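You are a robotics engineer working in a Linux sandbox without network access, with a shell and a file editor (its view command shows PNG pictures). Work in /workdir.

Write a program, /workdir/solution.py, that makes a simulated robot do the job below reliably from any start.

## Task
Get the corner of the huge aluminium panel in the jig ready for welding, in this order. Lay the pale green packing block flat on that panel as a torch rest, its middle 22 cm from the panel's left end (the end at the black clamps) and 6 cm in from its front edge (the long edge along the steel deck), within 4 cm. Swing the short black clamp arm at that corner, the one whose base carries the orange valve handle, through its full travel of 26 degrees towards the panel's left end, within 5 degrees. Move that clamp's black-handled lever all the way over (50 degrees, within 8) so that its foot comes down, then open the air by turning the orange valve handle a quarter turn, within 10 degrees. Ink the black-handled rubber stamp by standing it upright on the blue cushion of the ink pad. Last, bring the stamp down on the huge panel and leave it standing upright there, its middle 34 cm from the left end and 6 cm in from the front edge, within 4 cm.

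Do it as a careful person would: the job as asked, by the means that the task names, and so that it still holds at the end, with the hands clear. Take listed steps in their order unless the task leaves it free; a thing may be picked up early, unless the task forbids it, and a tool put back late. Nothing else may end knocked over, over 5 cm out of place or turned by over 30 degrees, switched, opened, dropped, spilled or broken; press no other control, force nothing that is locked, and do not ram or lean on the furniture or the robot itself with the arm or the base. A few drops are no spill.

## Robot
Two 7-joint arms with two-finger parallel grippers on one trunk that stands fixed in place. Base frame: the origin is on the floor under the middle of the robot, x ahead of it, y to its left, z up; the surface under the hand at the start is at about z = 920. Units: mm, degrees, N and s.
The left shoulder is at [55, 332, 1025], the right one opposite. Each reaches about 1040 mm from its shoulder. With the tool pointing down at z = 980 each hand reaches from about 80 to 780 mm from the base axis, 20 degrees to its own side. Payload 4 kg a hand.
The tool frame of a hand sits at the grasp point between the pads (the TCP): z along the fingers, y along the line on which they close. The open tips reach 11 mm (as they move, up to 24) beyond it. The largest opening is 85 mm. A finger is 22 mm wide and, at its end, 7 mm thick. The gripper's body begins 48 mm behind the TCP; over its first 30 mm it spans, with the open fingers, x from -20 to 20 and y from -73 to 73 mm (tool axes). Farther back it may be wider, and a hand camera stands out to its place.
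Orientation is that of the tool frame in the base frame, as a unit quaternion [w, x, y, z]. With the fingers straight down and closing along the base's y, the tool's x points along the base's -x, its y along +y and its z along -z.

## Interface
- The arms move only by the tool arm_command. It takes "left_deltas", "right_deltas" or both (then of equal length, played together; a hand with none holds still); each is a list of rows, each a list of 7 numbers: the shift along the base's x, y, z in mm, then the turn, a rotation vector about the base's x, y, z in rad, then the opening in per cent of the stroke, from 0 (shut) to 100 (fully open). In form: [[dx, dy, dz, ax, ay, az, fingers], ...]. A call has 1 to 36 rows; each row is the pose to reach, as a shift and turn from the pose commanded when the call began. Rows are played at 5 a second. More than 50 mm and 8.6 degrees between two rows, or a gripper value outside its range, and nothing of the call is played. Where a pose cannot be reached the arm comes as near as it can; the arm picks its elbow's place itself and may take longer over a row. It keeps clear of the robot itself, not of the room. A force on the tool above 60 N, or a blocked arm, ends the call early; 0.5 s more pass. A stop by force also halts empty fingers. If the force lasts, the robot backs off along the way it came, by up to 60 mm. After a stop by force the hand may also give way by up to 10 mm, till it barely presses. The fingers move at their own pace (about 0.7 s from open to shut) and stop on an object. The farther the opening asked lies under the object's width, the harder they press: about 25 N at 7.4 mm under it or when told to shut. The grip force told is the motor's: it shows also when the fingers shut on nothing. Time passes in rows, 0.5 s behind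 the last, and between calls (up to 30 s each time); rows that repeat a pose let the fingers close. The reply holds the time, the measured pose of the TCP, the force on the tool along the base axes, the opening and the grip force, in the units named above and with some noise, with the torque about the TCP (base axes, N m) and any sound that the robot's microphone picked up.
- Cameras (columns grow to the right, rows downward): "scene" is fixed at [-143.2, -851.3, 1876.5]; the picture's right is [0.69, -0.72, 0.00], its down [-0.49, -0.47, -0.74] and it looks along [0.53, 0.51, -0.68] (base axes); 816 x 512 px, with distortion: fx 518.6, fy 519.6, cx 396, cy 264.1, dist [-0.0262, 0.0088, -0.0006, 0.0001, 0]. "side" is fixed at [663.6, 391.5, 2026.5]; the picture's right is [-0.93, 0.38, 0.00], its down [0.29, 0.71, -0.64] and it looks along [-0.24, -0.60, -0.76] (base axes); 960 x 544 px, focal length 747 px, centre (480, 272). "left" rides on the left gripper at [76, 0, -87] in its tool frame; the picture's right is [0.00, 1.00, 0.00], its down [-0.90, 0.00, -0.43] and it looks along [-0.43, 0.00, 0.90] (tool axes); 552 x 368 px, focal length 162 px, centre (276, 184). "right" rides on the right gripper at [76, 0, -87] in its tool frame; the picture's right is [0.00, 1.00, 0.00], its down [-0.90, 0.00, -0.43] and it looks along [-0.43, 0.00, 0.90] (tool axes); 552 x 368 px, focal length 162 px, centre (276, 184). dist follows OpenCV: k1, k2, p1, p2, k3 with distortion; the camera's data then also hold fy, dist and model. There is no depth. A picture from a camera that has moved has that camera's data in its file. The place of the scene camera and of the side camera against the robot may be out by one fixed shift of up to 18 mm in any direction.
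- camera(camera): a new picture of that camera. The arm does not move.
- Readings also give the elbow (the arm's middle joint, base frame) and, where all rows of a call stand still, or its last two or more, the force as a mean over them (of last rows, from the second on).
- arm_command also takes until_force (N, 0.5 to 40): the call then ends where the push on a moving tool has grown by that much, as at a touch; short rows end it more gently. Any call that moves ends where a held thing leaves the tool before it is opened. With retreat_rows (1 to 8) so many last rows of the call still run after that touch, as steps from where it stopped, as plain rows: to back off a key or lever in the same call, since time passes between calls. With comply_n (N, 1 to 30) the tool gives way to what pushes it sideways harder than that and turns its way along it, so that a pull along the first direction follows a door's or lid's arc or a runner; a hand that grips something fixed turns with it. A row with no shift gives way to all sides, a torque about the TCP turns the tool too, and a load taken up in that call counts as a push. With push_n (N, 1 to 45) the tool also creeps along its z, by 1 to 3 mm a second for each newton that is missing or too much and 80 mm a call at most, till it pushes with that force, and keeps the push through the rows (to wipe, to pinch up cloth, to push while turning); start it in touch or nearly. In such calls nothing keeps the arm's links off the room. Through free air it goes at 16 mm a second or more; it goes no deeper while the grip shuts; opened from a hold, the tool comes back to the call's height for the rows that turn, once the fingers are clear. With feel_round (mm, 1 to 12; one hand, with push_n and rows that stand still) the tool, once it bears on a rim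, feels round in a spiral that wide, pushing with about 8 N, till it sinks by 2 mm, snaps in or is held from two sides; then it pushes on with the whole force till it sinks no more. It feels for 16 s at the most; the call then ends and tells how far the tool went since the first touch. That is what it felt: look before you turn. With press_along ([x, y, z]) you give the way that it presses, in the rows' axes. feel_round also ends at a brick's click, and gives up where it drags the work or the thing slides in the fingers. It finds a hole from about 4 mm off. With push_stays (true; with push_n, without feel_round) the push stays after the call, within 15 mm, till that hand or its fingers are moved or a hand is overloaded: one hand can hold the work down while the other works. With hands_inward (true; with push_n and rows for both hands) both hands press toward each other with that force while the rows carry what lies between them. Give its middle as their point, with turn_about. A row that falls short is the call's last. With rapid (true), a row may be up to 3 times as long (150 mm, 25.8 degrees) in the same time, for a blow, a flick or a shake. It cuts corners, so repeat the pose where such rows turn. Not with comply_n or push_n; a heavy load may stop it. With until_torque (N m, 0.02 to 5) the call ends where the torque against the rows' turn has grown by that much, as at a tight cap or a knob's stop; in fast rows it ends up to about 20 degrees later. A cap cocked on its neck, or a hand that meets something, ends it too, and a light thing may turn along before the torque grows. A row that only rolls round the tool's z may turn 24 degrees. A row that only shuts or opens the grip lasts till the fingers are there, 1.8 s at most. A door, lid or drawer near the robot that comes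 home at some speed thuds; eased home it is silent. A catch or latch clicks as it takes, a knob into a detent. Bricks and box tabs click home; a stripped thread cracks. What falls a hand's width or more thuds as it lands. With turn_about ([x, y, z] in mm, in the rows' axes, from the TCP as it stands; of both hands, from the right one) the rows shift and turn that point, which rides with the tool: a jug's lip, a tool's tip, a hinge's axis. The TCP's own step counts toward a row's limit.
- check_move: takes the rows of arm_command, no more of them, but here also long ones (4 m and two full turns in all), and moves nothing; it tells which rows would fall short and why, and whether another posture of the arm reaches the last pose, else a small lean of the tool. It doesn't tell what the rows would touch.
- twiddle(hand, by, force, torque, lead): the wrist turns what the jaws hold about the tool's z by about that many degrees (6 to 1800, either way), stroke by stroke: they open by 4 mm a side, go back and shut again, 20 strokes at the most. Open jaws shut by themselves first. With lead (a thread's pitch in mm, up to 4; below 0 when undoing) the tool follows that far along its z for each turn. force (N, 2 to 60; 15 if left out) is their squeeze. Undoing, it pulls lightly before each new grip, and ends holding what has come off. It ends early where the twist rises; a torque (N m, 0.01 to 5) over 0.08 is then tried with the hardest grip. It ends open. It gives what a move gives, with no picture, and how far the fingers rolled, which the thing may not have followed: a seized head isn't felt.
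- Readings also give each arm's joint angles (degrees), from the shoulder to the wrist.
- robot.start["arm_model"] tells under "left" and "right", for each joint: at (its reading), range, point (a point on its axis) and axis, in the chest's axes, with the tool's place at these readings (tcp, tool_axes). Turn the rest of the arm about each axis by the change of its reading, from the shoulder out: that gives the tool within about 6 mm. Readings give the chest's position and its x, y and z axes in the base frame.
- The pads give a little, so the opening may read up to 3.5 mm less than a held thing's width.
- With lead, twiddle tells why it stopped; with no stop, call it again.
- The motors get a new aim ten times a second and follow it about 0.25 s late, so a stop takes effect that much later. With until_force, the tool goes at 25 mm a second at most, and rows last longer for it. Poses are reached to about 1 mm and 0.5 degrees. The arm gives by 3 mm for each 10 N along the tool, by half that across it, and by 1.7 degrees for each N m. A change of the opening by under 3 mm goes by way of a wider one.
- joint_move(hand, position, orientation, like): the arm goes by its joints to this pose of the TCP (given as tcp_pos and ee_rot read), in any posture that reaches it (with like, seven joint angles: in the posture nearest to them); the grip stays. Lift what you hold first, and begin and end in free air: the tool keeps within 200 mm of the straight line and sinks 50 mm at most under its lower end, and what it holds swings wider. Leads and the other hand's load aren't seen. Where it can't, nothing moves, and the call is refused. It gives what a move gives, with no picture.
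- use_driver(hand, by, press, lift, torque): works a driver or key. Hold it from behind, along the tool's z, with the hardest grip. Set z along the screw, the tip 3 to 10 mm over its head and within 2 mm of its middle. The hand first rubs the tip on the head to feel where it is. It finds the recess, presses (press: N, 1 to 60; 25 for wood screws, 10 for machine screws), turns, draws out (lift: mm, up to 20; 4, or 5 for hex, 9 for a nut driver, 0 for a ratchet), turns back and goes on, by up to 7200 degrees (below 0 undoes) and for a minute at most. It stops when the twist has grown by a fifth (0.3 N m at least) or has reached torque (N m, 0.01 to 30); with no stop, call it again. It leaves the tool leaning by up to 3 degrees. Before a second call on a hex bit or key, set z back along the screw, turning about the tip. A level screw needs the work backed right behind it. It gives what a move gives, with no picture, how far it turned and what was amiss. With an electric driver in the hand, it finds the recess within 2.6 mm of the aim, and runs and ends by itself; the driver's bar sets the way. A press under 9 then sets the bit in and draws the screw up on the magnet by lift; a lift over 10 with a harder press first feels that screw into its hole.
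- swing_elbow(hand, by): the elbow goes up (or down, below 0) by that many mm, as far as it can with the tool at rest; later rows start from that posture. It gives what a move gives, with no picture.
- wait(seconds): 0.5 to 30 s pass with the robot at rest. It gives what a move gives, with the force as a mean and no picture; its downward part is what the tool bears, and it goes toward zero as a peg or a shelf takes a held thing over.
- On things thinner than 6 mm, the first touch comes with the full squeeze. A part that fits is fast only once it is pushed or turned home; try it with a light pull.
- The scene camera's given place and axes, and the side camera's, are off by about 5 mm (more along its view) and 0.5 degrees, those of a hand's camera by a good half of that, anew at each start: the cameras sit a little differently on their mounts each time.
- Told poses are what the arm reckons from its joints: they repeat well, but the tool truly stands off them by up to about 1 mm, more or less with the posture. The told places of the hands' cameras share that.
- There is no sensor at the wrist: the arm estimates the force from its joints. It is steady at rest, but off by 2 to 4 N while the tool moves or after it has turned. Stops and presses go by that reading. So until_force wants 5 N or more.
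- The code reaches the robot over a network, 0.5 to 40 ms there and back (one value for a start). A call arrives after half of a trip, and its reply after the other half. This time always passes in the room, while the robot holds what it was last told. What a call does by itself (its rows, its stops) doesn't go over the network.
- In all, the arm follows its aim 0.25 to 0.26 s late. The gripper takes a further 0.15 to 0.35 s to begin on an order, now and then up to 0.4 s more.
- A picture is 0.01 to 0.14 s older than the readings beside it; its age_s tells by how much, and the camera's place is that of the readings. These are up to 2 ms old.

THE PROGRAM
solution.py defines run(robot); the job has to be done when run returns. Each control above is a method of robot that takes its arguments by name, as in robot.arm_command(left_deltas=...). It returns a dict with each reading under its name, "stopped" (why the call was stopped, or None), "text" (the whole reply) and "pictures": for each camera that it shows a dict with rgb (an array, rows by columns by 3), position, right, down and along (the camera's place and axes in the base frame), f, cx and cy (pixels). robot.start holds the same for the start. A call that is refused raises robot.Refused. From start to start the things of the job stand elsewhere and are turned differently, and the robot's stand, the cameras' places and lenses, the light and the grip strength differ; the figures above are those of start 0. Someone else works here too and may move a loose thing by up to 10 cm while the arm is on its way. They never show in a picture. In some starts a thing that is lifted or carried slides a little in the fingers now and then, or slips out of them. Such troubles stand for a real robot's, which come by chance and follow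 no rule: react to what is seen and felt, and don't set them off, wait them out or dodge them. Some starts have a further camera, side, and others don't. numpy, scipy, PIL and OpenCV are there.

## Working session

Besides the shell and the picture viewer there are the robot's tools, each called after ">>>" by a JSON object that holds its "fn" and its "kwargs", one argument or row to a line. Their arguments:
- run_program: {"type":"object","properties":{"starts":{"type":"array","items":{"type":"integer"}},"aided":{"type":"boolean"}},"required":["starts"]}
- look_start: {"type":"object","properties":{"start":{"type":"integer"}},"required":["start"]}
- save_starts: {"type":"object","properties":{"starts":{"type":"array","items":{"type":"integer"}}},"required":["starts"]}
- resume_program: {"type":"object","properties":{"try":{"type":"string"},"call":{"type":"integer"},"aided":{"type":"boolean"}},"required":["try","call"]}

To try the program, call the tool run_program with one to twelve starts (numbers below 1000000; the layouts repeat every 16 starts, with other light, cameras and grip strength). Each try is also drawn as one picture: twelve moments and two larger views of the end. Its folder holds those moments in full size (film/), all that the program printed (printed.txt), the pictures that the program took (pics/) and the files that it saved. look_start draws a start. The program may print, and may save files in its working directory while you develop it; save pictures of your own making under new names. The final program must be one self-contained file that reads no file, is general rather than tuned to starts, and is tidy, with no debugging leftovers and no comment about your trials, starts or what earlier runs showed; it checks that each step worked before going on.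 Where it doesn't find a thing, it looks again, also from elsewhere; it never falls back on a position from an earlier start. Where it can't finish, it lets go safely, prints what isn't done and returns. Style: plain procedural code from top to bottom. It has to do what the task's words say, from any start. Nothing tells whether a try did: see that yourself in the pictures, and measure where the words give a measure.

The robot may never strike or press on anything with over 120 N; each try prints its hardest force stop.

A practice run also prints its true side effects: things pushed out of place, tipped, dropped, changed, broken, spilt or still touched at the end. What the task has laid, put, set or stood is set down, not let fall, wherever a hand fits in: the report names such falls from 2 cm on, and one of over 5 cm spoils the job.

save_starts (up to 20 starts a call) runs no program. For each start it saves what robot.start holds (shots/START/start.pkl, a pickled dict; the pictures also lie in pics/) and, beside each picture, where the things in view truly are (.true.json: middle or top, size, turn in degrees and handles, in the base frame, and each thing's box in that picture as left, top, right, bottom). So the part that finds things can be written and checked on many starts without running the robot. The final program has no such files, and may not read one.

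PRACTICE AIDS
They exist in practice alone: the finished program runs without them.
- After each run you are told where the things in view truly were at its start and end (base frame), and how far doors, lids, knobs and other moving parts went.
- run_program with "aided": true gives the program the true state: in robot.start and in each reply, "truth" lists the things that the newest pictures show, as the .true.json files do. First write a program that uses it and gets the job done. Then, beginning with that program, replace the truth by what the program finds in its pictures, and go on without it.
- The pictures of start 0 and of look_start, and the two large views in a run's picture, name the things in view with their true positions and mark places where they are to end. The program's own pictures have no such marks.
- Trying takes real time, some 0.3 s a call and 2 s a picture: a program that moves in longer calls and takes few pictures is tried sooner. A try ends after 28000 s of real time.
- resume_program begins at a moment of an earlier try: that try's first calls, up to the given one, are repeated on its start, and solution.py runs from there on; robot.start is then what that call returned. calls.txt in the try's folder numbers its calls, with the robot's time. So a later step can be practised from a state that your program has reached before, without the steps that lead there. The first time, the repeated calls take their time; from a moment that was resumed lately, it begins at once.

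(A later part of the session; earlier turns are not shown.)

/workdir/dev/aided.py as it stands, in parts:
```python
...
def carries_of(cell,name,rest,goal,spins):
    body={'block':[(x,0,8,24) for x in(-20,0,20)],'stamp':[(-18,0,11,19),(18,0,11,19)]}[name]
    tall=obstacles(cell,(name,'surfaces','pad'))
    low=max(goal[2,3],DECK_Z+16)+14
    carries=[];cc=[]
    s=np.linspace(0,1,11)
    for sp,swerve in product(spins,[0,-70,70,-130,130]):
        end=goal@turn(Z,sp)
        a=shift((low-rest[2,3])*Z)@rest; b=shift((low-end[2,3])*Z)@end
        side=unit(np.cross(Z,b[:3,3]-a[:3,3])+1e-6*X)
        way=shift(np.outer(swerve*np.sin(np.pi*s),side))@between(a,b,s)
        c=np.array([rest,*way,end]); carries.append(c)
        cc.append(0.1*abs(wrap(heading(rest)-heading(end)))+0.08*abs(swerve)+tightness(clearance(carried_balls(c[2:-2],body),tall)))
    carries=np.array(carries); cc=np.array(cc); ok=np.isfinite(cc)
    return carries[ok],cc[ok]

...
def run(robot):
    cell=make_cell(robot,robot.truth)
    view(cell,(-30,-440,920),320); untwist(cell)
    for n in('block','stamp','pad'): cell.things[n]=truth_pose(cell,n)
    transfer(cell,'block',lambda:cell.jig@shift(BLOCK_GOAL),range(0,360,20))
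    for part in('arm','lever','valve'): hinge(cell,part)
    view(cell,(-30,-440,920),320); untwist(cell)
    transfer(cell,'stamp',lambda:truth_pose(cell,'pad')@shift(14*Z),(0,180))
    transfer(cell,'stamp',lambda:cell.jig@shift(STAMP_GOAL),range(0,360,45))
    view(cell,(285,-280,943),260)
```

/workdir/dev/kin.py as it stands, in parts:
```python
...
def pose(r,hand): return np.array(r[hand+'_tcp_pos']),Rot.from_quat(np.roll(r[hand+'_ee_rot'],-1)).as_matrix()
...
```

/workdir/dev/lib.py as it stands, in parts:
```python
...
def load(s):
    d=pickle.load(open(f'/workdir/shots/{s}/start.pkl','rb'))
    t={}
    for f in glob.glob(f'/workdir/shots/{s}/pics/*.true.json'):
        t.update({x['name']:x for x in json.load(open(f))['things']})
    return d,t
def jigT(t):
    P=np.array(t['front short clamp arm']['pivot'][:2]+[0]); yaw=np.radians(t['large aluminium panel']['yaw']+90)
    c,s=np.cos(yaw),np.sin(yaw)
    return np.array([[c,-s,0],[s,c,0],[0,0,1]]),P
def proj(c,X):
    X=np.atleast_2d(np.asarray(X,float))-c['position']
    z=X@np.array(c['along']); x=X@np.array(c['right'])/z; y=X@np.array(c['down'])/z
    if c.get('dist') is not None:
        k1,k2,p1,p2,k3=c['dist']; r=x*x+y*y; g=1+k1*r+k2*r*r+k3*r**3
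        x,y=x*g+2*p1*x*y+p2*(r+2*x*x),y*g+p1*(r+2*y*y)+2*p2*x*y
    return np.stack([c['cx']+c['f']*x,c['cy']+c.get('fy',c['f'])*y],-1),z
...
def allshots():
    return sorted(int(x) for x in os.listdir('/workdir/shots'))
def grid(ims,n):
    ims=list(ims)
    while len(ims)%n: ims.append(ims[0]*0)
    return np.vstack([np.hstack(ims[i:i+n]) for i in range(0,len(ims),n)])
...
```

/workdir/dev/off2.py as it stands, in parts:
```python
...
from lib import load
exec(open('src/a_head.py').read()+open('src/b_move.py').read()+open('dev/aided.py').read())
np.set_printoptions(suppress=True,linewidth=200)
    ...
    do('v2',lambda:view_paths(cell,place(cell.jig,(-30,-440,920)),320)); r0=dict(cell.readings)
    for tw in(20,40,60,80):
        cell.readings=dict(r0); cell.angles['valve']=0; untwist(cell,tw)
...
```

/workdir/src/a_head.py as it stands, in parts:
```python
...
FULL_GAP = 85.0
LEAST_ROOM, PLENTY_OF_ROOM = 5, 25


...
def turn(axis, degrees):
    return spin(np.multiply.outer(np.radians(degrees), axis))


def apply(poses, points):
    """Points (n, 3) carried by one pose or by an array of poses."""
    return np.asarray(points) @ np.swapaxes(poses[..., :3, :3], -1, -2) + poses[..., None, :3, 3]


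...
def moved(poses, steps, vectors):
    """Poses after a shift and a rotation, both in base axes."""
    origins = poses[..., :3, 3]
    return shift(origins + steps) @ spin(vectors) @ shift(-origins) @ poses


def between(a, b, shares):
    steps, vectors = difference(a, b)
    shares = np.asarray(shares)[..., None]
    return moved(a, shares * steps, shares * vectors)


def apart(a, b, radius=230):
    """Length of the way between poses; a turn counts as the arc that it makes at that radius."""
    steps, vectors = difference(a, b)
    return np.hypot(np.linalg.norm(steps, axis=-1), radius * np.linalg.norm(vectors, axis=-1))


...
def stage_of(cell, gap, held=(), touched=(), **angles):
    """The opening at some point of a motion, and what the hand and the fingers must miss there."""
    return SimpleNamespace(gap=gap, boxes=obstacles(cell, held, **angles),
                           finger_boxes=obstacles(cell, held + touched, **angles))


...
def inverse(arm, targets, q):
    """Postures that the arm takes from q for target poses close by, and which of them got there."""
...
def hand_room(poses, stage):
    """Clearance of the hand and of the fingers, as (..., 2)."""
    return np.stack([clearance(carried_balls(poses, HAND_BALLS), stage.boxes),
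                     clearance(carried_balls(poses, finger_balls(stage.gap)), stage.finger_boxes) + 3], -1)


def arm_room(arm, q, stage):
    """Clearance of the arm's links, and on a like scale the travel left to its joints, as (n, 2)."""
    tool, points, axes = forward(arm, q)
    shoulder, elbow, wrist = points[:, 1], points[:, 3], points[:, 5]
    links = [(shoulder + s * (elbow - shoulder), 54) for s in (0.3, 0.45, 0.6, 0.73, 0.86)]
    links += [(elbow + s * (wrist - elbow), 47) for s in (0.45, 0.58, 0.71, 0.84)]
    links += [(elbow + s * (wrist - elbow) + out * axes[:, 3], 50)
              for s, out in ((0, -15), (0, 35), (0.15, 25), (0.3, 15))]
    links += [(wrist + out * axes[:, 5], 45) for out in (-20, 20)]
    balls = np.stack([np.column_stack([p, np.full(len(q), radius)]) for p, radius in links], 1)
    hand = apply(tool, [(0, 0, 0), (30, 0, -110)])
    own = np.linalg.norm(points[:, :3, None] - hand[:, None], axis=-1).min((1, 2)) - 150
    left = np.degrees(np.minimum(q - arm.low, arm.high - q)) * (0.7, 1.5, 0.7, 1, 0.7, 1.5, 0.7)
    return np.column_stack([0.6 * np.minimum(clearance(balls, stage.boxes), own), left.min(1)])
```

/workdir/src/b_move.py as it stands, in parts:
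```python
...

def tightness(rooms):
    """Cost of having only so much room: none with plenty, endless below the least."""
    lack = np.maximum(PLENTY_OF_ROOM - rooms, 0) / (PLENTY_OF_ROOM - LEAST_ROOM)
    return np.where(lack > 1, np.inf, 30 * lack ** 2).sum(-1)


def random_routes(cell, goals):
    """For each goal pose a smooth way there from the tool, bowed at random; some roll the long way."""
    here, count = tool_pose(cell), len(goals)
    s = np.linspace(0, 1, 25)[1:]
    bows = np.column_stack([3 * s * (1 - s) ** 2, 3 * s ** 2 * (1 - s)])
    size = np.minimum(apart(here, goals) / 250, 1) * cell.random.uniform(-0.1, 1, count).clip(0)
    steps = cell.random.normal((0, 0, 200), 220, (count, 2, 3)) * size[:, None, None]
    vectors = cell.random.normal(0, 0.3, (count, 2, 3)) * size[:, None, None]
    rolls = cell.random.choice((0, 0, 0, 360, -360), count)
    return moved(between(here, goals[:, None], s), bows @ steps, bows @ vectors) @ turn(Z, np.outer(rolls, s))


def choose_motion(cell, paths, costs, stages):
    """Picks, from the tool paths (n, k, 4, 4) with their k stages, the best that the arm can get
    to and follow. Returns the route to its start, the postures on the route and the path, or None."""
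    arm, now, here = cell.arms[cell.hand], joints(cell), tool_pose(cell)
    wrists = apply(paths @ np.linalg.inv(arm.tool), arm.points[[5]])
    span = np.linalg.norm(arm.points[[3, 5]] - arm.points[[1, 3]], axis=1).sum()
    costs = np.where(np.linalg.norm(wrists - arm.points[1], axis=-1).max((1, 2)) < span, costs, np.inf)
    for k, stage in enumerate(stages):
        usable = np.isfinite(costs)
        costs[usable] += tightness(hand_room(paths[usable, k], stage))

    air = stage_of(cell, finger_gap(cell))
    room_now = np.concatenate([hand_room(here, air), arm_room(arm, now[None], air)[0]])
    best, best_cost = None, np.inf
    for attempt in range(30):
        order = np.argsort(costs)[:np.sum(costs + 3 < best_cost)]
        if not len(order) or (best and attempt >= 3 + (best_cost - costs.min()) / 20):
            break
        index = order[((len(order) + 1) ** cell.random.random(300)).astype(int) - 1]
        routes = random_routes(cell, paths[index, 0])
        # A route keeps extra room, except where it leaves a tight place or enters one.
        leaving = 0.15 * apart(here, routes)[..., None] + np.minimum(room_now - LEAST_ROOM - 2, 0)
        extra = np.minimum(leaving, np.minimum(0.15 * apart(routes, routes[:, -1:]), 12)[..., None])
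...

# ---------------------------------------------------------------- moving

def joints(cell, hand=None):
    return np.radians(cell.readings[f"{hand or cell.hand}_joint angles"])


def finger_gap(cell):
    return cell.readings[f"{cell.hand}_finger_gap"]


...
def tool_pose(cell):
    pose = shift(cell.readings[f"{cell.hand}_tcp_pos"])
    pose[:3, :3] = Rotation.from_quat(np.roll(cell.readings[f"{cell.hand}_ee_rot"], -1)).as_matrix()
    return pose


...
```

```bash
cd /workdir && python3 - <<'EOF'
s=open('src/b_move.py').read()
a=s.index('def tightness('); b=s.index('# ---------------------------------------------------------------- moving')
s=s[:a]+'''def tightness(rooms):
    """Cost of having only so much room: none with plenty, prohibitive below the least."""
    lack = np.maximum(PLENTY_OF_ROOM - rooms, 0) / (PLENTY_OF_ROOM - LEAST_ROOM)
    return (30 * lack ** 2 + BLOCKED * lack * (lack > 1)).sum(-1)


def bowed_routes(here, goals, bows, rolls):
    """Smooth ways from here to each goal pose. Each has three bows, a shift and a turn apiece,
    along it, and may add a full roll of the tool in order to go round the other way."""
    s = np.linspace(0, 1, 25)[1:]
    weights = np.column_stack([4 * s * (1 - s) ** 3, 6 * s ** 2 * (1 - s) ** 2, 4 * s ** 3 * (1 - s)])
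    offsets = weights @ bows * np.minimum(apart(here, goals) / 250, 1)[:, None, None]
    routes = moved(between(here, goals[:, None], s), 200 * offsets[..., :3], 0.3 * offsets[..., 3:])
    return routes @ turn(Z, np.outer(rolls, s))


def rate_motions(cell, routes, paths, stages):
    """Cost of going along each route and then along its path, and the postures on the way."""
    arm, here, air = cell.arms[cell.hand], tool_pose(cell), stage_of(cell, finger_gap(cell))
    postures = [np.tile(joints(cell), (len(routes), 1))]
    # A route keeps extra room, except where it leaves a tight place or enters one.
    room_now = np.append(hand_room(here, air), arm_room(arm, postures[0][:1], air))
    leaving = 0.15 * apart(here, routes)[..., None] + np.minimum(room_now - LEAST_ROOM - 2, 0)
    entering = 0.15 * apart(routes, routes[:, -1:])[..., None]
    extra = np.minimum(np.minimum(leaving, entering), (12, 12, 6, 0))
    costs = 0.02 * apart(routes[:, :-1], routes[:, 1:]).sum(1)
    rooms = []
    for poses, stage in zip(np.hstack([routes, paths]).swapaxes(0, 1), [air] * routes.shape[1] + stages):
        q, reached = inverse(arm, poses, postures[-1])
        postures.append(q)
        rooms.append(arm_room(arm, q, stage))
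        costs += BLOCKED * ~reached
    on_route, on_path = np.split(np.stack(rooms, 1), [routes.shape[1]], 1)
    for tight in (tightness(np.dstack([hand_room(routes, air), on_route]) - extra), tightness(on_path)):
        costs += tight.max(1) + 2 * tight.mean(1)
    return costs, np.stack(postures[1:], 1)


def choose_motion(cell, paths, costs, stages):
    """Picks, from the tool paths (n, k, 4, 4) with their k stages, the best that the arm can get
    to and follow. Returns the route to its start, the postures on the way and the path, or None."""
    arm, random = cell.arms[cell.hand], cell.random
    wrists = apply(paths @ np.linalg.inv(arm.tool), arm.points[[5]])
    span = np.linalg.norm(arm.points[[3, 5]] - arm.points[[1, 3]], axis=1).sum()
    costs = costs + BLOCKED * (np.linalg.norm(wrists - arm.points[1], axis=-1).max((1, 2)) > span)
    for k, stage in enumerate(stages):
        costs[costs < BLOCKED] += tightness(hand_room(paths[costs < BLOCKED, k], stage))
    order = np.argsort(costs)[:np.sum(costs < BLOCKED)]
    if not len(order):
        return None

    # Each round keeps the ten best motions and fills up with variations of them.
    count = 150
    index, rolls, bows = np.full(count, order[0]), np.zeros(count), np.zeros((count, 3, 6))
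    for round_number in range(30):
        varied = np.arange(count) >= 10
        redrawn = varied & (random.random((2, count)) < (0.3 if round_number else 1))
        index = np.where(redrawn[0], order[((len(order) + 1) ** random.random(count)).astype(int) - 1], index)
        rolls = np.where(redrawn[1], random.choice((0, 0, 360, -360), count), rolls)
        bows += random.normal(size=bows.shape) * (varied * random.random(count) ** 2)[:, None, None]
        routes = bowed_routes(tool_pose(cell), paths[index, 0], bows, rolls)
        total, postures = rate_motions(cell, routes, paths[index], stages)
        total += costs[index]
        best = total.argmin()
        if total[best] < costs.min() + 10 * (round_number + 1):
            break
        parents = np.tile(np.argsort(total)[:10], count // 10)
        index, rolls, bows, routes, postures, total = (
            x[parents] for x in (index, rolls, bows, routes, postures, total))
    best = total.argmin()
    cell.debug = (round_number, round(costs.min()), round(costs[index[best]]), round(total[best]))
    return (routes[best], postures[best], paths[index[best]]) if total[best] < BLOCKED else None


'''+s[b:]
open('src/b_move.py','w').write(s)
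s=open('src/a_head.py').read()
s=s.replace("(0.7, 1.5, 0.7, 1, 0.7, 1.5, 0.7)","(1, 2, 1, 1.2, 1, 2, 1.2)")
s=s.replace("LEAST_ROOM, PLENTY_OF_ROOM = 5, 25","LEAST_ROOM, PLENTY_OF_ROOM = 5, 25\nBLOCKED = 2000                    # cost of a motion that can't be made")
open('src/a_head.py','w').write(s)
s=open('dev/aided.py').read()
s=s.replace("ok=np.isfinite(cc)","ok=cc<BLOCKED")
open('dev/aided.py','w').write(s)
EOF
sed -i 's/(20,40,60,80)/(0,30,60)/' dev/off2.py
export OMP_NUM_THREADS=1 OPENBLAS_NUM_THREADS=1; (python3 dev/off2.py 0 2 > /tmp/a.txt 2>&1 & python3 dev/off2.py 5 10 > /tmp/b.txt 2>&1; wait); cat /tmp/a.txt /tmp/b.txt | grep -v untw | cut -c1-150
```

```text
== 0 [ 439. -200.] [ 81.  -7.  74.  93.   7.  89. 173.]
    v2 (2, 25, 25, 50) lean 0 len 864 room [252. 202. 103.  39.] [ 92. -19. 125.  71.  15.  98.  37.] t 0.0 1.0
 valve (2, 18, 18, 42) lean 20 len 624 room [21. 23. 34. 14.] [-26. -13. -56.  91.  -1.  79.  60.] t 0.1 1.3
    v2 (2, 25, 25, 50) lean 0 len 935 room [244. 191. 104.  42.] [-63.  13. -22.  71.   5.  96.  27.] t 0.0 1.0
 valve (1, 18, 18, 38) lean 20 len 647 room [21. 23. 50. 17.] [ 19.  -7. -24.  92.  11.  80.  46.] t 0.1 0.9
    v2 (2, 25, 25, 43) lean 0 len 858 room [252. 202. 104.  40.] [-27.  14.  31.  71.  -7.  97.  56.] t 0.0 1.0
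 valve (1, 18, 18, 36) lean 20 len 648 room [21. 23. 53. 18.] [38. -7. -8. 92. 14. 80. 43.] t 0.1 0.9
    v2 (2, 25, 25, 43) lean 0 len 895 room [244. 191. 104.  40.] [-13.  14.  47.  73. -10.  97.  42.] t 0.0 1.0
== 2 [ 339. -200.] [ -59.    5.   15.   86.   -1.   89. -107.]
    v2 (0, 25, 25, 29) lean 0 len 214 room [213. 155.  76.  34.] [ -41.   21.    9.   60.   -3.   99. -147.] t 0.0 0.3
 valve (4, 18, 23, 56) lean 10 len 1233 room [14. 17. 36. 31.] [ 15. -11. -29.  91.   2.  91.  46.] t 0.1 2.2
    v2 (2, 25, 25, 47) lean 0 len 893 room [248. 204.  88.  45.] [-29.   3.  33.  83.  -2.  94.  46.] t 0.0 1.0
 valve (3, 18, 23, 48) lean 10 len 1243 room [14. 17. 39. 34.] [ 32. -10. -17.  91.   5.  91.  41.] t 0.1 1.7
    v2 (2, 25, 33, 50) lean 15 len 887 room [247. 194.  98.  46.] [ 51. -27. 105.  77.  11.  94.  87.] t 0.0 1.0
 valve (3, 18, 23, 49) lean 10 len 1306 room [14. 17. 39. 33.] [ 59. -10.   4.  92.   9.  92.  35.] t 0.1 1.7
    v2 (2, 25, 25, 48) lean 0 len 751 room [248. 213.  98.  29.] [ 70. -28.  99.  71.  29. 102.  81.] t 0.0 1.0
== 5 [ 389. -200.] [ -97.    5.  -27.   87.    2.   89. -110.]
    v2 (0, 25, 25, 30) lean 0 len 266 room [213. 155.  98.  30.] [ -58.   27.  -39.   56.   17.  102. -139.] t 0.0 0.2
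 valve (2, 18, 18, 46) lean 20 len 1158 room [21. 23. 28. 21.] [  2. -14. -38.  95.   4.  81.  49.] t 0.1 0.8
    v2 (2, 25, 25, 43) lean 0 len 837 room [244. 204.  66.  25.] [-10.  28.  83.  70. -29. 104. 114.] t 0.0 0.6
 valve (2, 18, 18, 44) lean 20 len 1199 room [21. 23. 32. 26.] [ 27. -11. -22.  95.  11.  82.  41.] t 0.1 0.8
    v2 (1, 25, 25, 42) lean 0 len 703 room [244. 211.  73.  22.] [-22.  31.  66.  58. -29. 106. 151.] t 0.0 0.4
 valve (3, 18, 18, 46) lean 20 len 1213 room [21. 23. 31. 31.] [ 83. -12.  19.  96.  22.  86.  26.] t 0.1 1.0
    v2 (2, 25, 25, 46) lean 0 len 891 room [233. 178. 103.  39.] [ 68. -19.  98.  79.  19.  97.  19.] t 0.0 0.6
== 10 [ 339. -150.] [-108.  -18.  -80.   90.  -18.   93. -153.]
    v2 (1, 25, 25, 34) lean 0 len 393 room [223. 166.  85.  46.] [-87.   1. -50.  85.   1.  94. -54.] t 0.0 0.4
 valve (3, 18, 23, 55) lean 10 len 874 room [14. 17. 25. 35.] [  5.  -4. -49.  86.   5.  91.  36.] t 0.1 1.1
    v2 (2, 25, 25, 49) lean 0 len 811 room [243. 202.  99.  45.] [-26.   5.  37.  82.  -3.  95.  93.] t 0.0 0.8
 valve (3, 18, 23, 44) lean 10 len 884 room [14. 17. 29. 37.] [ 46.  -4. -13.  87.   8.  92.  32.] t 0.1 1.5
    v2 (2, 25, 33, 54) lean 15 len 907 room [225. 175.  36.  38.] [ 25.  29. 103.  80. -16.  98. 119.] t 0.0 0.8
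 valve (3, 18, 23, 56) lean 10 len 1038 room [14. 17. 29. 37.] [ 44.  -4. -15.  87.   8.  92.  32.] t 0.1 1.5
    v2 (1, 25, 25, 43) lean 0 len 826 room [242. 208.  98.  46.] [-9.  2. 51. 85. -1. 94. 75.] t 0.0 0.6
```

```bash
cd /workdir && sed -i 's/; untwist(cell)//' dev/off1.py dev/aided.py && export OMP_NUM_THREADS=1 OPENBLAS_NUM_THREADS=1; (python3 dev/off1.py 0 2 3 7 8 9 10 11 > /tmp/a.txt 2>&1 & python3 dev/off1.py 4 5 6 12 13 14 15 1 > /tmp/b.txt 2>&1; wait); cat /tmp/a.txt /tmp/b.txt | grep "==\|NONE\|valve\|block\|Error" | cut -c1-140; cat /tmp/a.txt /tmp/b.txt | grep -v "valve\|block" | grep -E "\(([4-9]|[12][0-9])," | cut -c1-140
```

```text
== 0 [ 439. -200.] [ 81.  -7.  74.  93.   7.  89. 173.]
 block (1, 45, 45, 59) lean 30 len 730 room [19. 21. 75. 25.] [ 74.  -6. 150. 117. -30.  64. -70.] t 0.1 0.9
 valve (3, 18, 18, 49) lean 20 len 1402 room [21. 23. 55. 20.] [50. -7.  2. 93. 15. 81. 41.] t 0.1 1.6
== 2 [ 339. -200.] [ -59.    5.   15.   86.   -1.   89. -107.]
 block (2, 36, 49, 57) lean 30 len 360 room [11. 21. 51. 30.] [-71.  10.  22. 111. -27.  80. -43.] t 0.1 1.4
 valve (4, 18, 34, 60) lean 22 len 1277 room [18. 16. 27. 24.] [ -5. -29. -27. 103. -15.  81.  70.] t 0.1 1.9
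== 3 [ 339. -200.] [ -55.    5.   19.   87.   -2.   89. -106.]
 block (0, 36, 36, 45) lean 30 len 412 room [22. 27. 51. 44.] [-76.  28.   2.  85. -15.  94. -27.] t 0.1 0.4
 valve (5, 18, 34, 73) lean 22 len 1411 room [18. 16. 27. 20.] [-13. -31. -28. 103. -19.  82.  76.] t 0.1 1.6
== 7 [ 339. -150.] [ -54.    4.   18.   87.   -2.   89. -108.]
 block (0, 32, 32, 40) lean 30 len 423 room [22. 26. 72. 41.] [-80.  30.   5.  81. -15.  97. -24.] t 0.1 0.4
 valve (9, 18, 73, 110) lean 14 len 1433 room [ 8. 10. 42. 37.] [ 26. -12. -19.  93.  -4.  83.  46.] t 0.1 2.5
== 8 [ 389. -200.] [ -97.    5.  -27.   87.    2.   89. -110.]
 block (1, 50, 50, 67) lean 30 len 293 room [22. 24. 58. 14.] [-117.   -4.  -24.  125.  -34.   68.  -64.] t 0.2 1.0
 valve (4, 18, 22, 64) lean 22 len 1594 room [18. 22. 18. 21.] [ -7.  -4. -64.  89.  18.  91.  32.] t 0.1 2.0
== 9 [ 339. -200.] [ -59.    5.   15.   86.   -1.   89. -107.]
 block (1, 42, 42, 54) lean 30 len 285 room [18. 19. 56. 17.] [-73.  -1.  24. 123. -32.  67. -65.] t 0.2 1.0
 valve (4, 18, 34, 67) lean 22 len 1490 room [18. 16. 27. 27.] [  5. -27. -24. 103. -10.  79.  63.] t 0.1 2.0
== 10 [ 339. -150.] [-108.  -18.  -80.   90.  -18.   93. -153.]
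 block (1, 33, 33, 44) lean 30 len 304 room [22. 27. 46. 17.] [-113.    1.  -22.  121.  -25.   77.  -46.] t 0.1 1.0
 valve (7, 18, 23, 88) lean 10 len 1488 room [14. 17. 21. 32.] [-12.  -7. -62.  86.   2.  91.  40.] t 0.1 2.9
== 11 [ 439. -200.] [ -96.    5.  -26.   87.    2.   89. -110.]
 block (0, 52, 52, 57) lean 30 len 240 room [19. 16. 75. 43.] [-105.   20.  -46.  104.  -18.   55.  -95.] t 0.2 0.5
 valve (3, 18, 18, 51) lean 20 len 1400 room [21. 23. 58. 26.] [ -89.    7. -140.   92.   20.   82.   38.] t 0.1 1.6
== 4 [ 339. -150.] [ -96.    5.  -26.   87.    2.   89. -110.]
 block (0, 43, 43, 51) lean 30 len 245 room [22. 26. 76. 19.] [-106.    1.  -17.  121.  -33.   66.  -67.] t 0.2 0.5
 valve (10, 18, 23, 87) lean 10 len 1572 room [14. 17. 28. 14.] [-103.    4. -161.   86.   10.   91.   33.] t 0.1 4.5
== 5 [ 389. -200.] [ -97.    5.  -27.   87.    2.   89. -110.]
 block (2, 90, 108, 116) lean 30 len 399 room [13. 13. 71. 36.] [-88.  44. -62.  79.  16.  99. -51.] t 0.1 1.0
 valve (3, 18, 18, 34) lean 20 len 782 room [21. 23. 31. 24.] [ -89.   12. -151.   95.   23.   85.   28.] t 0.1 1.7
== 6 [ 339. -200.] [ -44.    5.   31.   87.   -2.   89. -105.]
 block (3, 82, 97, 118) lean 30 len 553 room [ 9. 19. 47. 14.] [-59.  24.  -3.  91.  -4.  95. -11.] t 0.2 1.9
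 valve (4, 18, 23, 57) lean 10 len 1668 room [14. 17. 35. 29.] [ 10. -11. -33.  91.   1.  91.  47.] t 0.1 2.1
== 12 [ 339. -200.] [ -55.    4.   19.   87.   -2.   89. -106.]
 block (0, 36, 36, 45) lean 30 len 440 room [22. 26. 50. 49.] [-76.  22.   5.  94. -13.  92. -20.] t 0.1 0.4
 valve (5, 18, 34, 72) lean 22 len 1411 room [18. 16. 27. 22.] [-10. -30. -28. 103. -17.  82.  74.] t 0.1 2.0
== 13 [ 339. -200.] [ -34.    5.   43.   87.   -3.   89. -104.]
 block (0, 41, 41, 49) lean 30 len 385 room [22. 23. 33. 42.] [-58.  23.  26.  94. -25.  93. -25.] t 0.1 0.5
 valve (5, 18, 34, 62) lean 22 len 890 room [18. 16. 27. 33.] [ 21. -24. -18. 103.  -3.  78.  53.] t 0.1 2.3
== 14 [ 439. -200.] [ -96.    5.  -26.   87.    2.   89. -110.]
 block (0, 47, 48, 56) lean 30 len 385 room [19. 20. 74. 32.] [-102.    8.  -30.  114.  -23.   36. -128.] t 0.2 0.5
 valve (3, 18, 18, 51) lean 20 len 1400 room [21. 23. 58. 28.] [ -89.    7. -140.   92.   20.   82.   38.] t 0.1 1.6
== 15 [ 339. -200.] [ -56.    5.   18.   86.   -1.   89. -106.]
 block (0, 72, 72, 80) lean 30 len 363 room [19. 21. 56. 31.] [-71.  12.  13. 108. -23.  83. -37.] t 0.1 0.5
 valve (5, 18, 34, 73) lean 22 len 1411 room [18. 16. 28. 20.] [-14. -31. -29. 103. -20.  83.  77.] t 0.1 2.1
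== 1 [411. 650.] [ -52.    3.   20.   88.   -1.   89. -107.]
block NONE 1222 0.2
arm NONE 312 0.1
valve NONE 42 10.4
ink NONE 2160 9.3
stamp NONE 8640 8.1
 stamp (4, 1, 23, 48) lean 15 len 167 room [107.  45.  17.   9.] [-38.  34.  66.  75. -44.  97. 120.] t 0.1 2.9
    v2 (4, 40, 40, 89) lean 30 len 810 room [ 82. 130.  32.  51.] [-83.  42.  -3.  44. -21.  75.  53.] t 0.0 1.1
```

```bash
cd /workdir && python3 - <<'EOF'
import cv2,glob,numpy as np,sys
sys.path.insert(0,'dev')
from lib import *
ims=[]
for s in (1,17):
    d,t=load(s)
    for k in ('scene','side'):
        if k in d['pictures']: ims.append(cv2.resize(d['pictures'][k]['rgb'][...,::-1],(900,560)))
    print(s,{k:(v.get('centre') or v.get('top'),v.get('yaw')) for k,v in t.items()},d['left_tcp_pos'],d['left_joint angles'],d['right_tcp_pos'])
cv2.imwrite('dev/c.png',grid(ims,2))
EOF
```

```text
1 {'packing block': ([505.0, 1041.0, 928.0], -61.0), 'large aluminium panel': ([-850.0, 2150.0, 895.0], 90.0), 'front short clamp arm': ([336.0, 690.0, 1123.0], None), 'front short clamp lever': ([222.0, 793.0, 1215.0], None), 'orange air valve lever': ([485.0, 603.0, 1111.0], None), 'rubber stamp': ([358.0, 1092.0, 957.0], -67.0), 'ink pad': ([393.0, 1225.0, 934.0], -54.0), 'front long clamp foot': ([402.0, -233.0, 1005.0], None), 'front short clamp foot': ([163.0, 785.0, 1007.0], None), 'front long clamp lever': ([366.0, -138.0, 1233.0], None)} [172.7, 653.5, 1129.6] [-52.2, 3.4, 20.4, 87.8, -1.2, 89.0, -107.4] [373.8, -334.5, 1129.5]
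17 {'packing block': ([505.0, 1041.0, 928.0], -61.0), 'large aluminium panel': ([-850.0, 2150.0, 895.0], 90.0), 'front short clamp arm': ([336.0, 690.0, 1123.0], None), 'front short clamp lever': ([222.0, 793.0, 1215.0], None), 'orange air valve lever': ([485.0, 603.0, 1111.0], None), 'rubber stamp': ([358.0, 1092.0, 957.0], -67.0), 'ink pad': ([393.0, 1225.0, 934.0], -54.0), 'front long clamp foot': ([402.0, -233.0, 1005.0], None), 'front long clamp lever': ([366.0, -138.0, 1233.0], None), 'front short clamp foot': ([163.0, 785.0, 1007.0], None)} [171.8, 661.9, 1229.6] [-30.6, 8.1, 51.4, 66.5, -6.7, 108.4, -100.3] [373.7, -335.3, 1129.5]
```

View /workdir/dev/c.png

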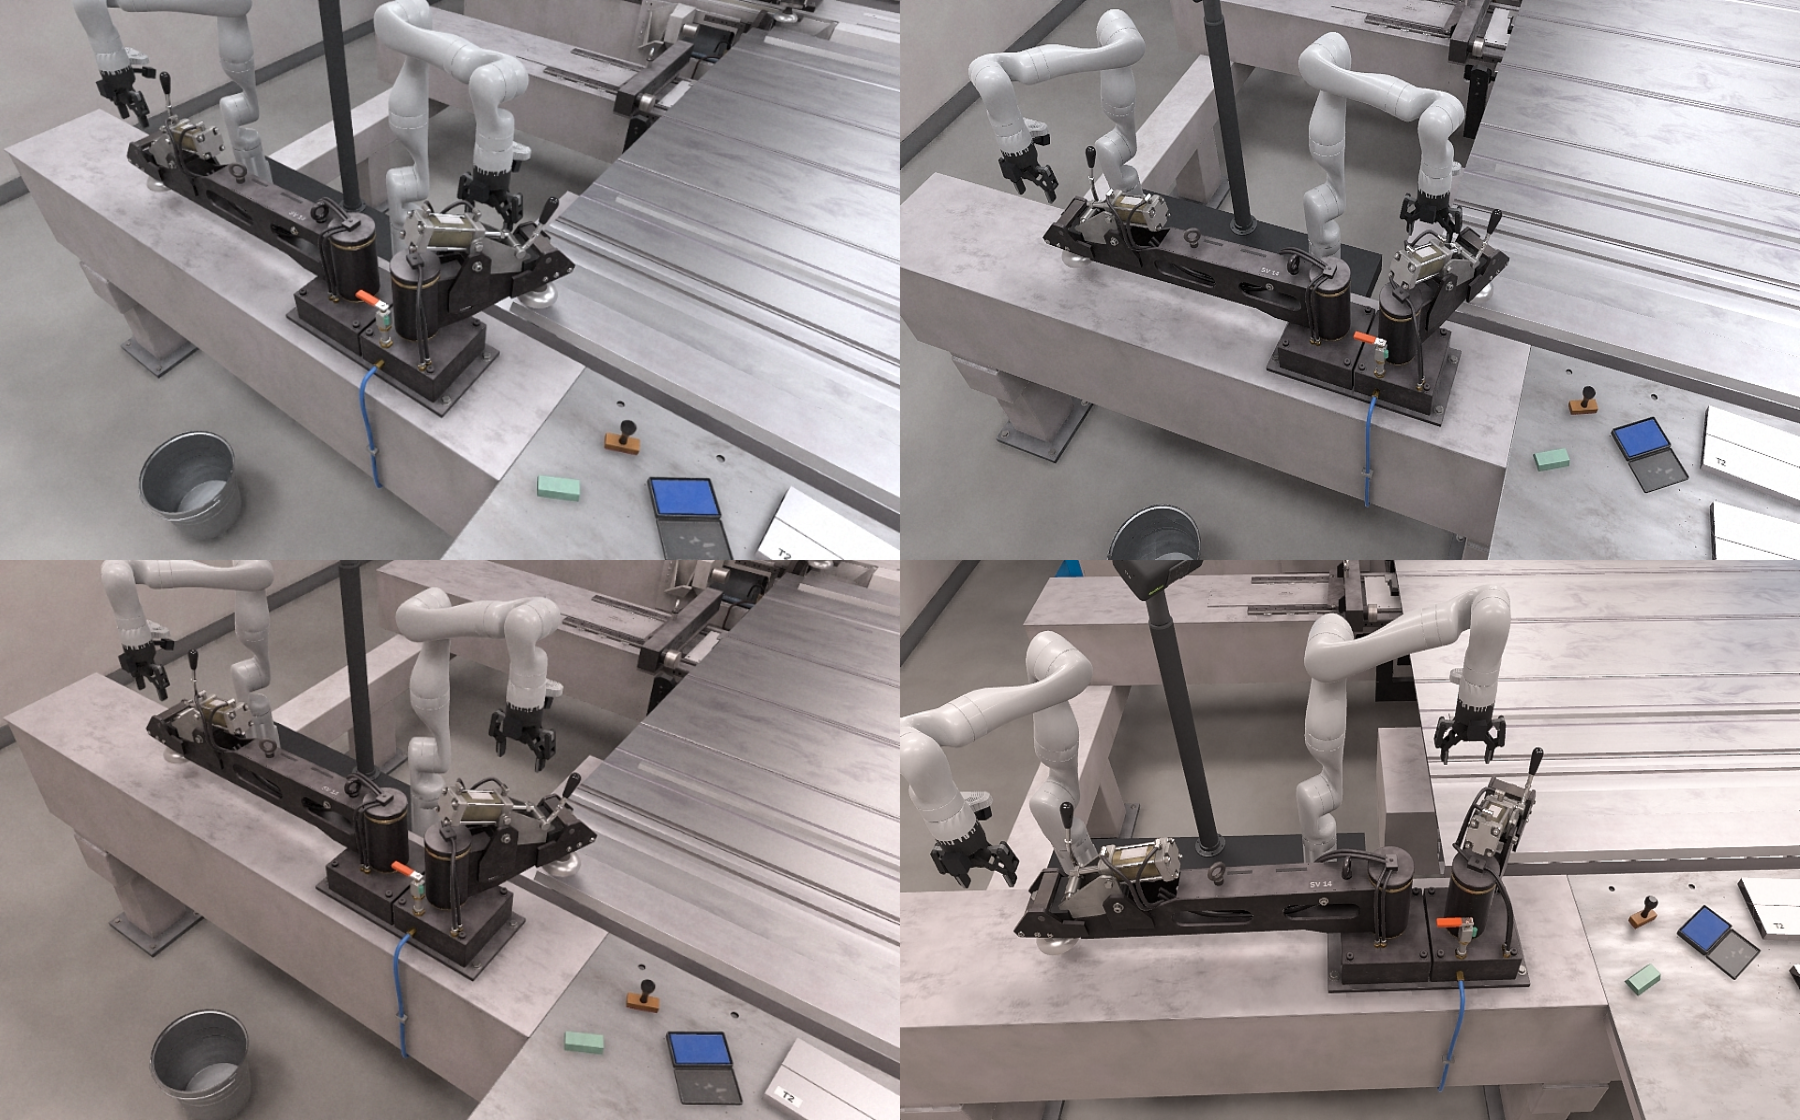

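```bash
cd /workdir && ls runs/006_start4/pics | grep png | tr '\n' ' '; cat runs/006_start4/pics/007_right.json; ls runs/006_start4/pics | grep true | head -3; python3 - <<'EOF'
import cv2,glob,numpy as np,sys
sys.path.insert(0,'dev')
from lib import *
ims=[]
for s in (4,6,10,11):
    fs=sorted(glob.glob(f'runs/006_start{s}/pics/*_right.png'))
    for f in (fs[1],fs[7],fs[-1]): ims.append(cv2.imread(f))
cv2.imwrite('dev/c.png',grid(ims,3))
EOF
```

```text
000_left.png 000_right.png 000_scene.png 000_side.png 005_right.png 006_scene.png 008_right.png 009_right.png 010_right.png 011_right.png 016_right.png 018_right.png 021_right.png 023_right.png 025_right.png 028_right.png 030_right.png 034_right.png 040_right.png 043_right.png 056_right.png 060_right.png 061_scene.png 068_right.png 070_right.png 083_right.png 087_right.png 088_scene.png 097_right.png 099_right.png 114_right.png 117_right.png 118_scene.png 123_right.png 124_scene.png 126_right.png 127_right.png 131_right.png 133_right.png 136_right.png 138_right.png 140_right.png 142_right.png 143_right.png 146_right.png 149_right.png 150_right.png 154_right.png 156_right.png 159_right.png 161_right.png 163_right.png 165_right.png 167_right.png 171_right.png 175_right.png 176_scene.png cat: runs/006_start4/pics/007_right.json: No such file or directory
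```

View /workdir/dev/c.png

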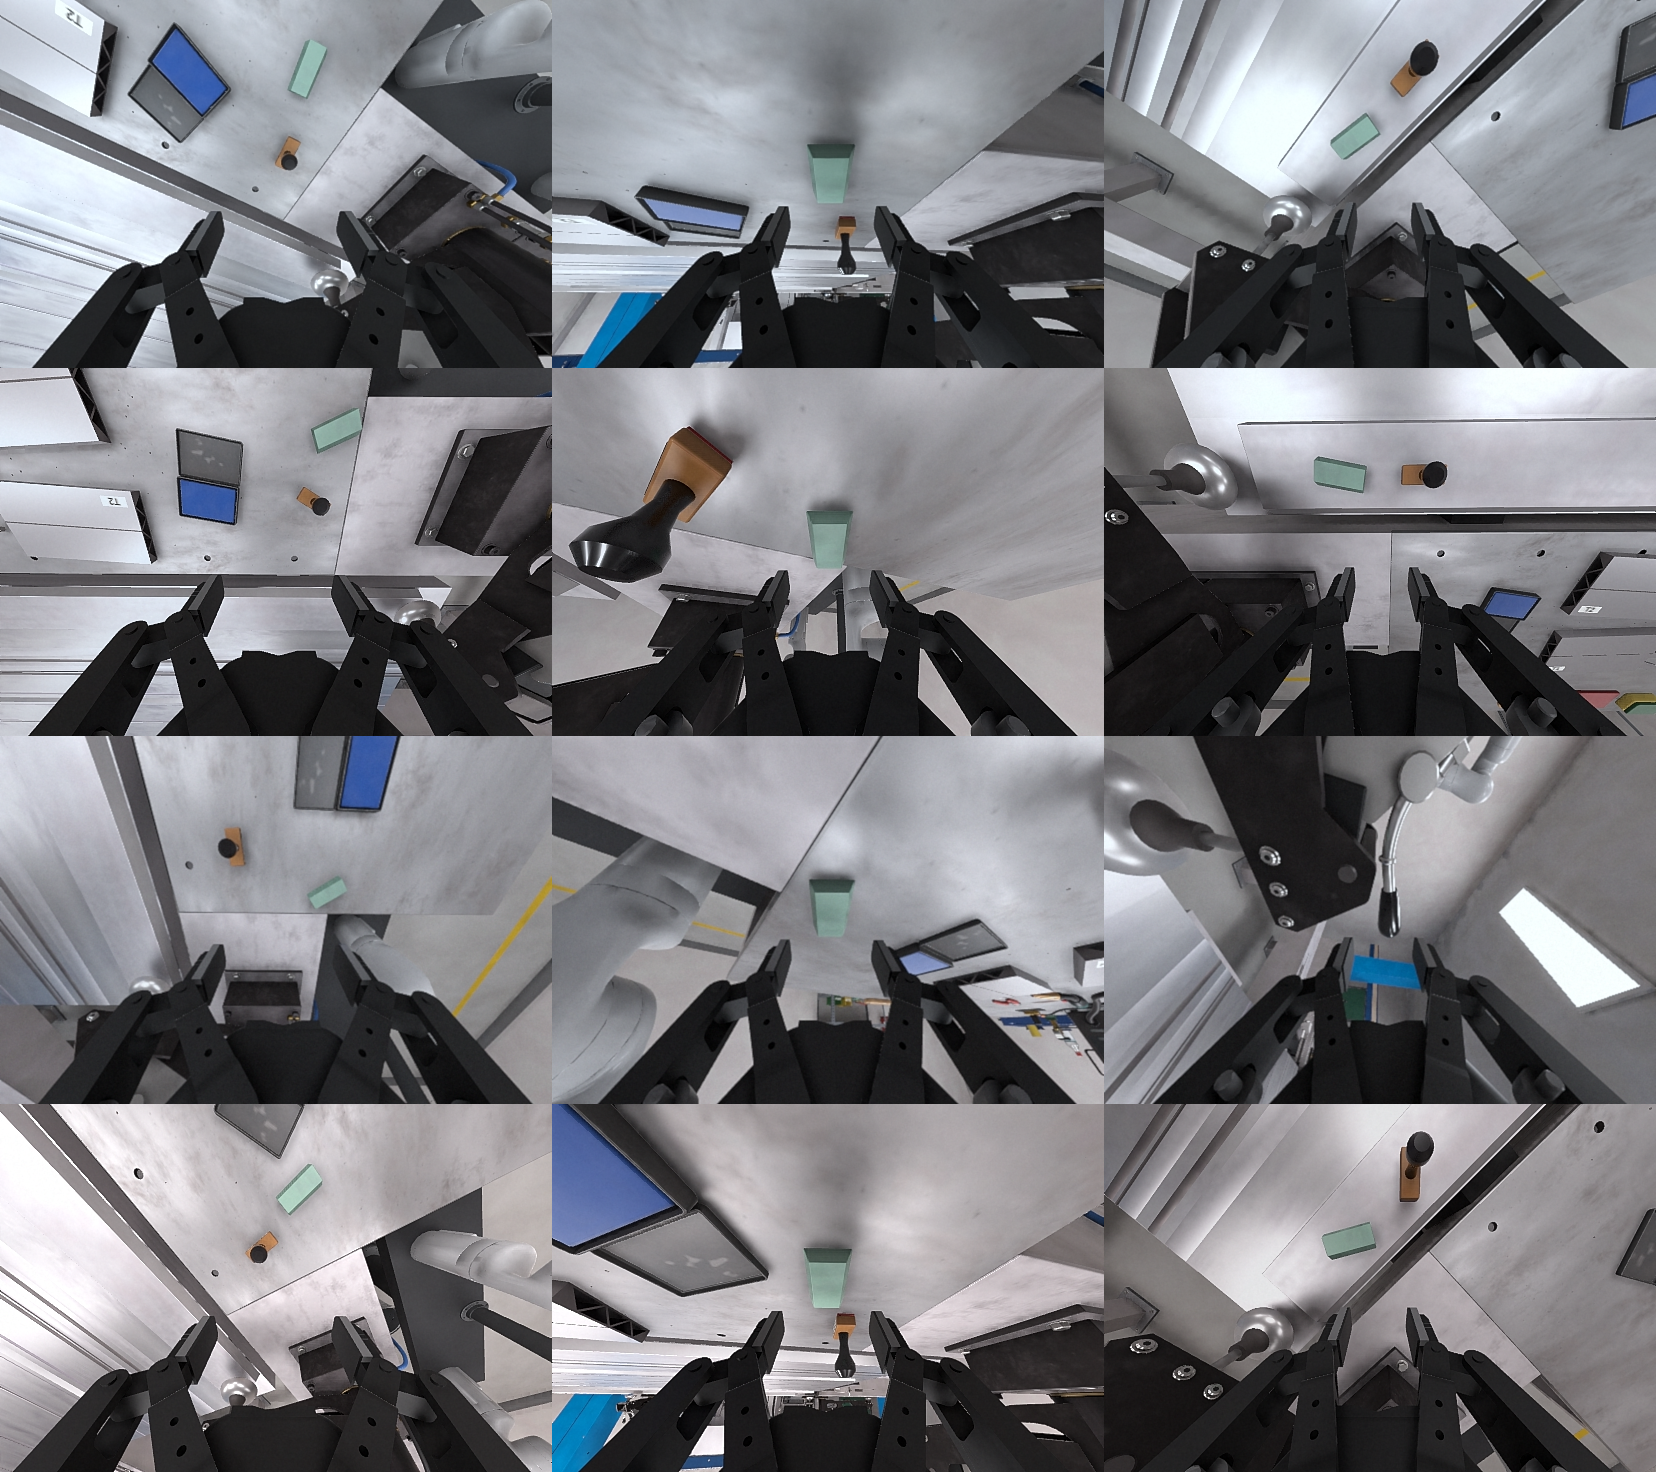

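```bash
cd /workdir && cat runs/006_start4/pics/005_right.json; echo; cat > dev/col.py <<'EOF'
import sys; sys.path.insert(0,'dev')
from lib import *
np.set_printoptions(suppress=True,precision=2,linewidth=200)
R={}
def hsv(c):
    rgb=cv2.GaussianBlur(c['rgb'].astype(np.float32),(0,0),0.7); g=rgb.mean(2)
    lo,hi=np.percentile(g,(50,85)); w=np.median(rgb[(g>=lo)&(g<=hi)],0)
    R.setdefault('white',[]).append(w)
    return cv2.cvtColor(rgb/w,cv2.COLOR_RGB2HSV)
for s in allshots():
    d,t=load(s); Rj,P=jigT(t)
    for k,c in d['pictures'].items():
        h=hsv(c); pts={}
        b=t['packing block']; pts['block']=[*b['centre'][:2],936]
        b=t['rubber stamp']; a=np.radians(b['yaw']); pts['wood']=np.array([*b['centre'][:2],936])+22*np.array([np.cos(a),np.sin(a),0])
        if 'top' in t.get('ink pad',{}): pts['blue']=t['ink pad']['top']
        pts['orange']=Rj@[-74,60,1113]+P
        pts['base']=Rj@[0,-60,990]+P
        for n,p in pts.items():
            (u,v),z=[x[0] for x in proj(c,p)]
            if z>0 and 0<u<h.shape[1] and 0<v<h.shape[0]:
                x=h[int(v),int(u)]
                if n=='base' or (x[1]>0.1 and x[2]>0.25): R.setdefault(n,[]).append(x)
for n,v in R.items(): print(n,len(v)); print(np.percentile(v,(0,3,10,50,90,97,100),axis=0).T)
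EOF
python3 dev/col.py
```

```text
{"position": [309.2, -591.3, 1245.6], "right": [-0.5032, 0.8642, 0.0046], "down": [0.782, 0.453, 0.4281], "along": [0.3679, 0.219, -0.9038], "f": 162.4, "cx": 276.0, "cy": 184.0, "age_s": 0.124}
white 144
[[123.39 131.25 142.61 166.02 195.94 206.66 218.3 ]
 [118.64 122.06 134.96 157.31 187.7  196.12 207.1 ]
 [113.4  118.18 131.07 157.16 185.74 195.95 206.15]]
block 92
[[143.49 146.23 148.67 153.88 158.39 160.02 163.06]
 [  0.13   0.13   0.14   0.17   0.2    0.21   0.22]
 [  0.54   0.59   0.84   1.02   1.15   1.24   1.28]]
wood 81
[[16.64 19.65 22.75 27.53 28.61 29.18 29.79]
 [ 0.1   0.13  0.18  0.45  0.52  0.55  0.6 ]
 [ 0.27  0.34  0.51  0.82  0.98  1.02  1.15]]
blue 23
[[219.4  219.7  220.04 221.01 222.78 223.08 223.12]
 [  0.43   0.44   0.45   0.6    0.66   0.67   0.67]
 [  0.91   0.92   0.95   1.03   1.17   1.18   1.21]]
base 108
[[  1.57   3.27   9.29 339.05 354.5  359.1  359.75]
 [  0.01   0.03   0.04   0.06   0.11   0.15   0.24]
 [  0.07   0.11   0.15   0.41   0.55   0.74   1.18]]
orange 64
[[  8.49   9.39  11.16  14.2   16.16  31.21 357.41]
 [  0.12   0.21   0.3    0.63   0.72   0.78   0.84]
 [  0.36   0.38   0.52   1.13   1.37   1.4    1.49]]
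```

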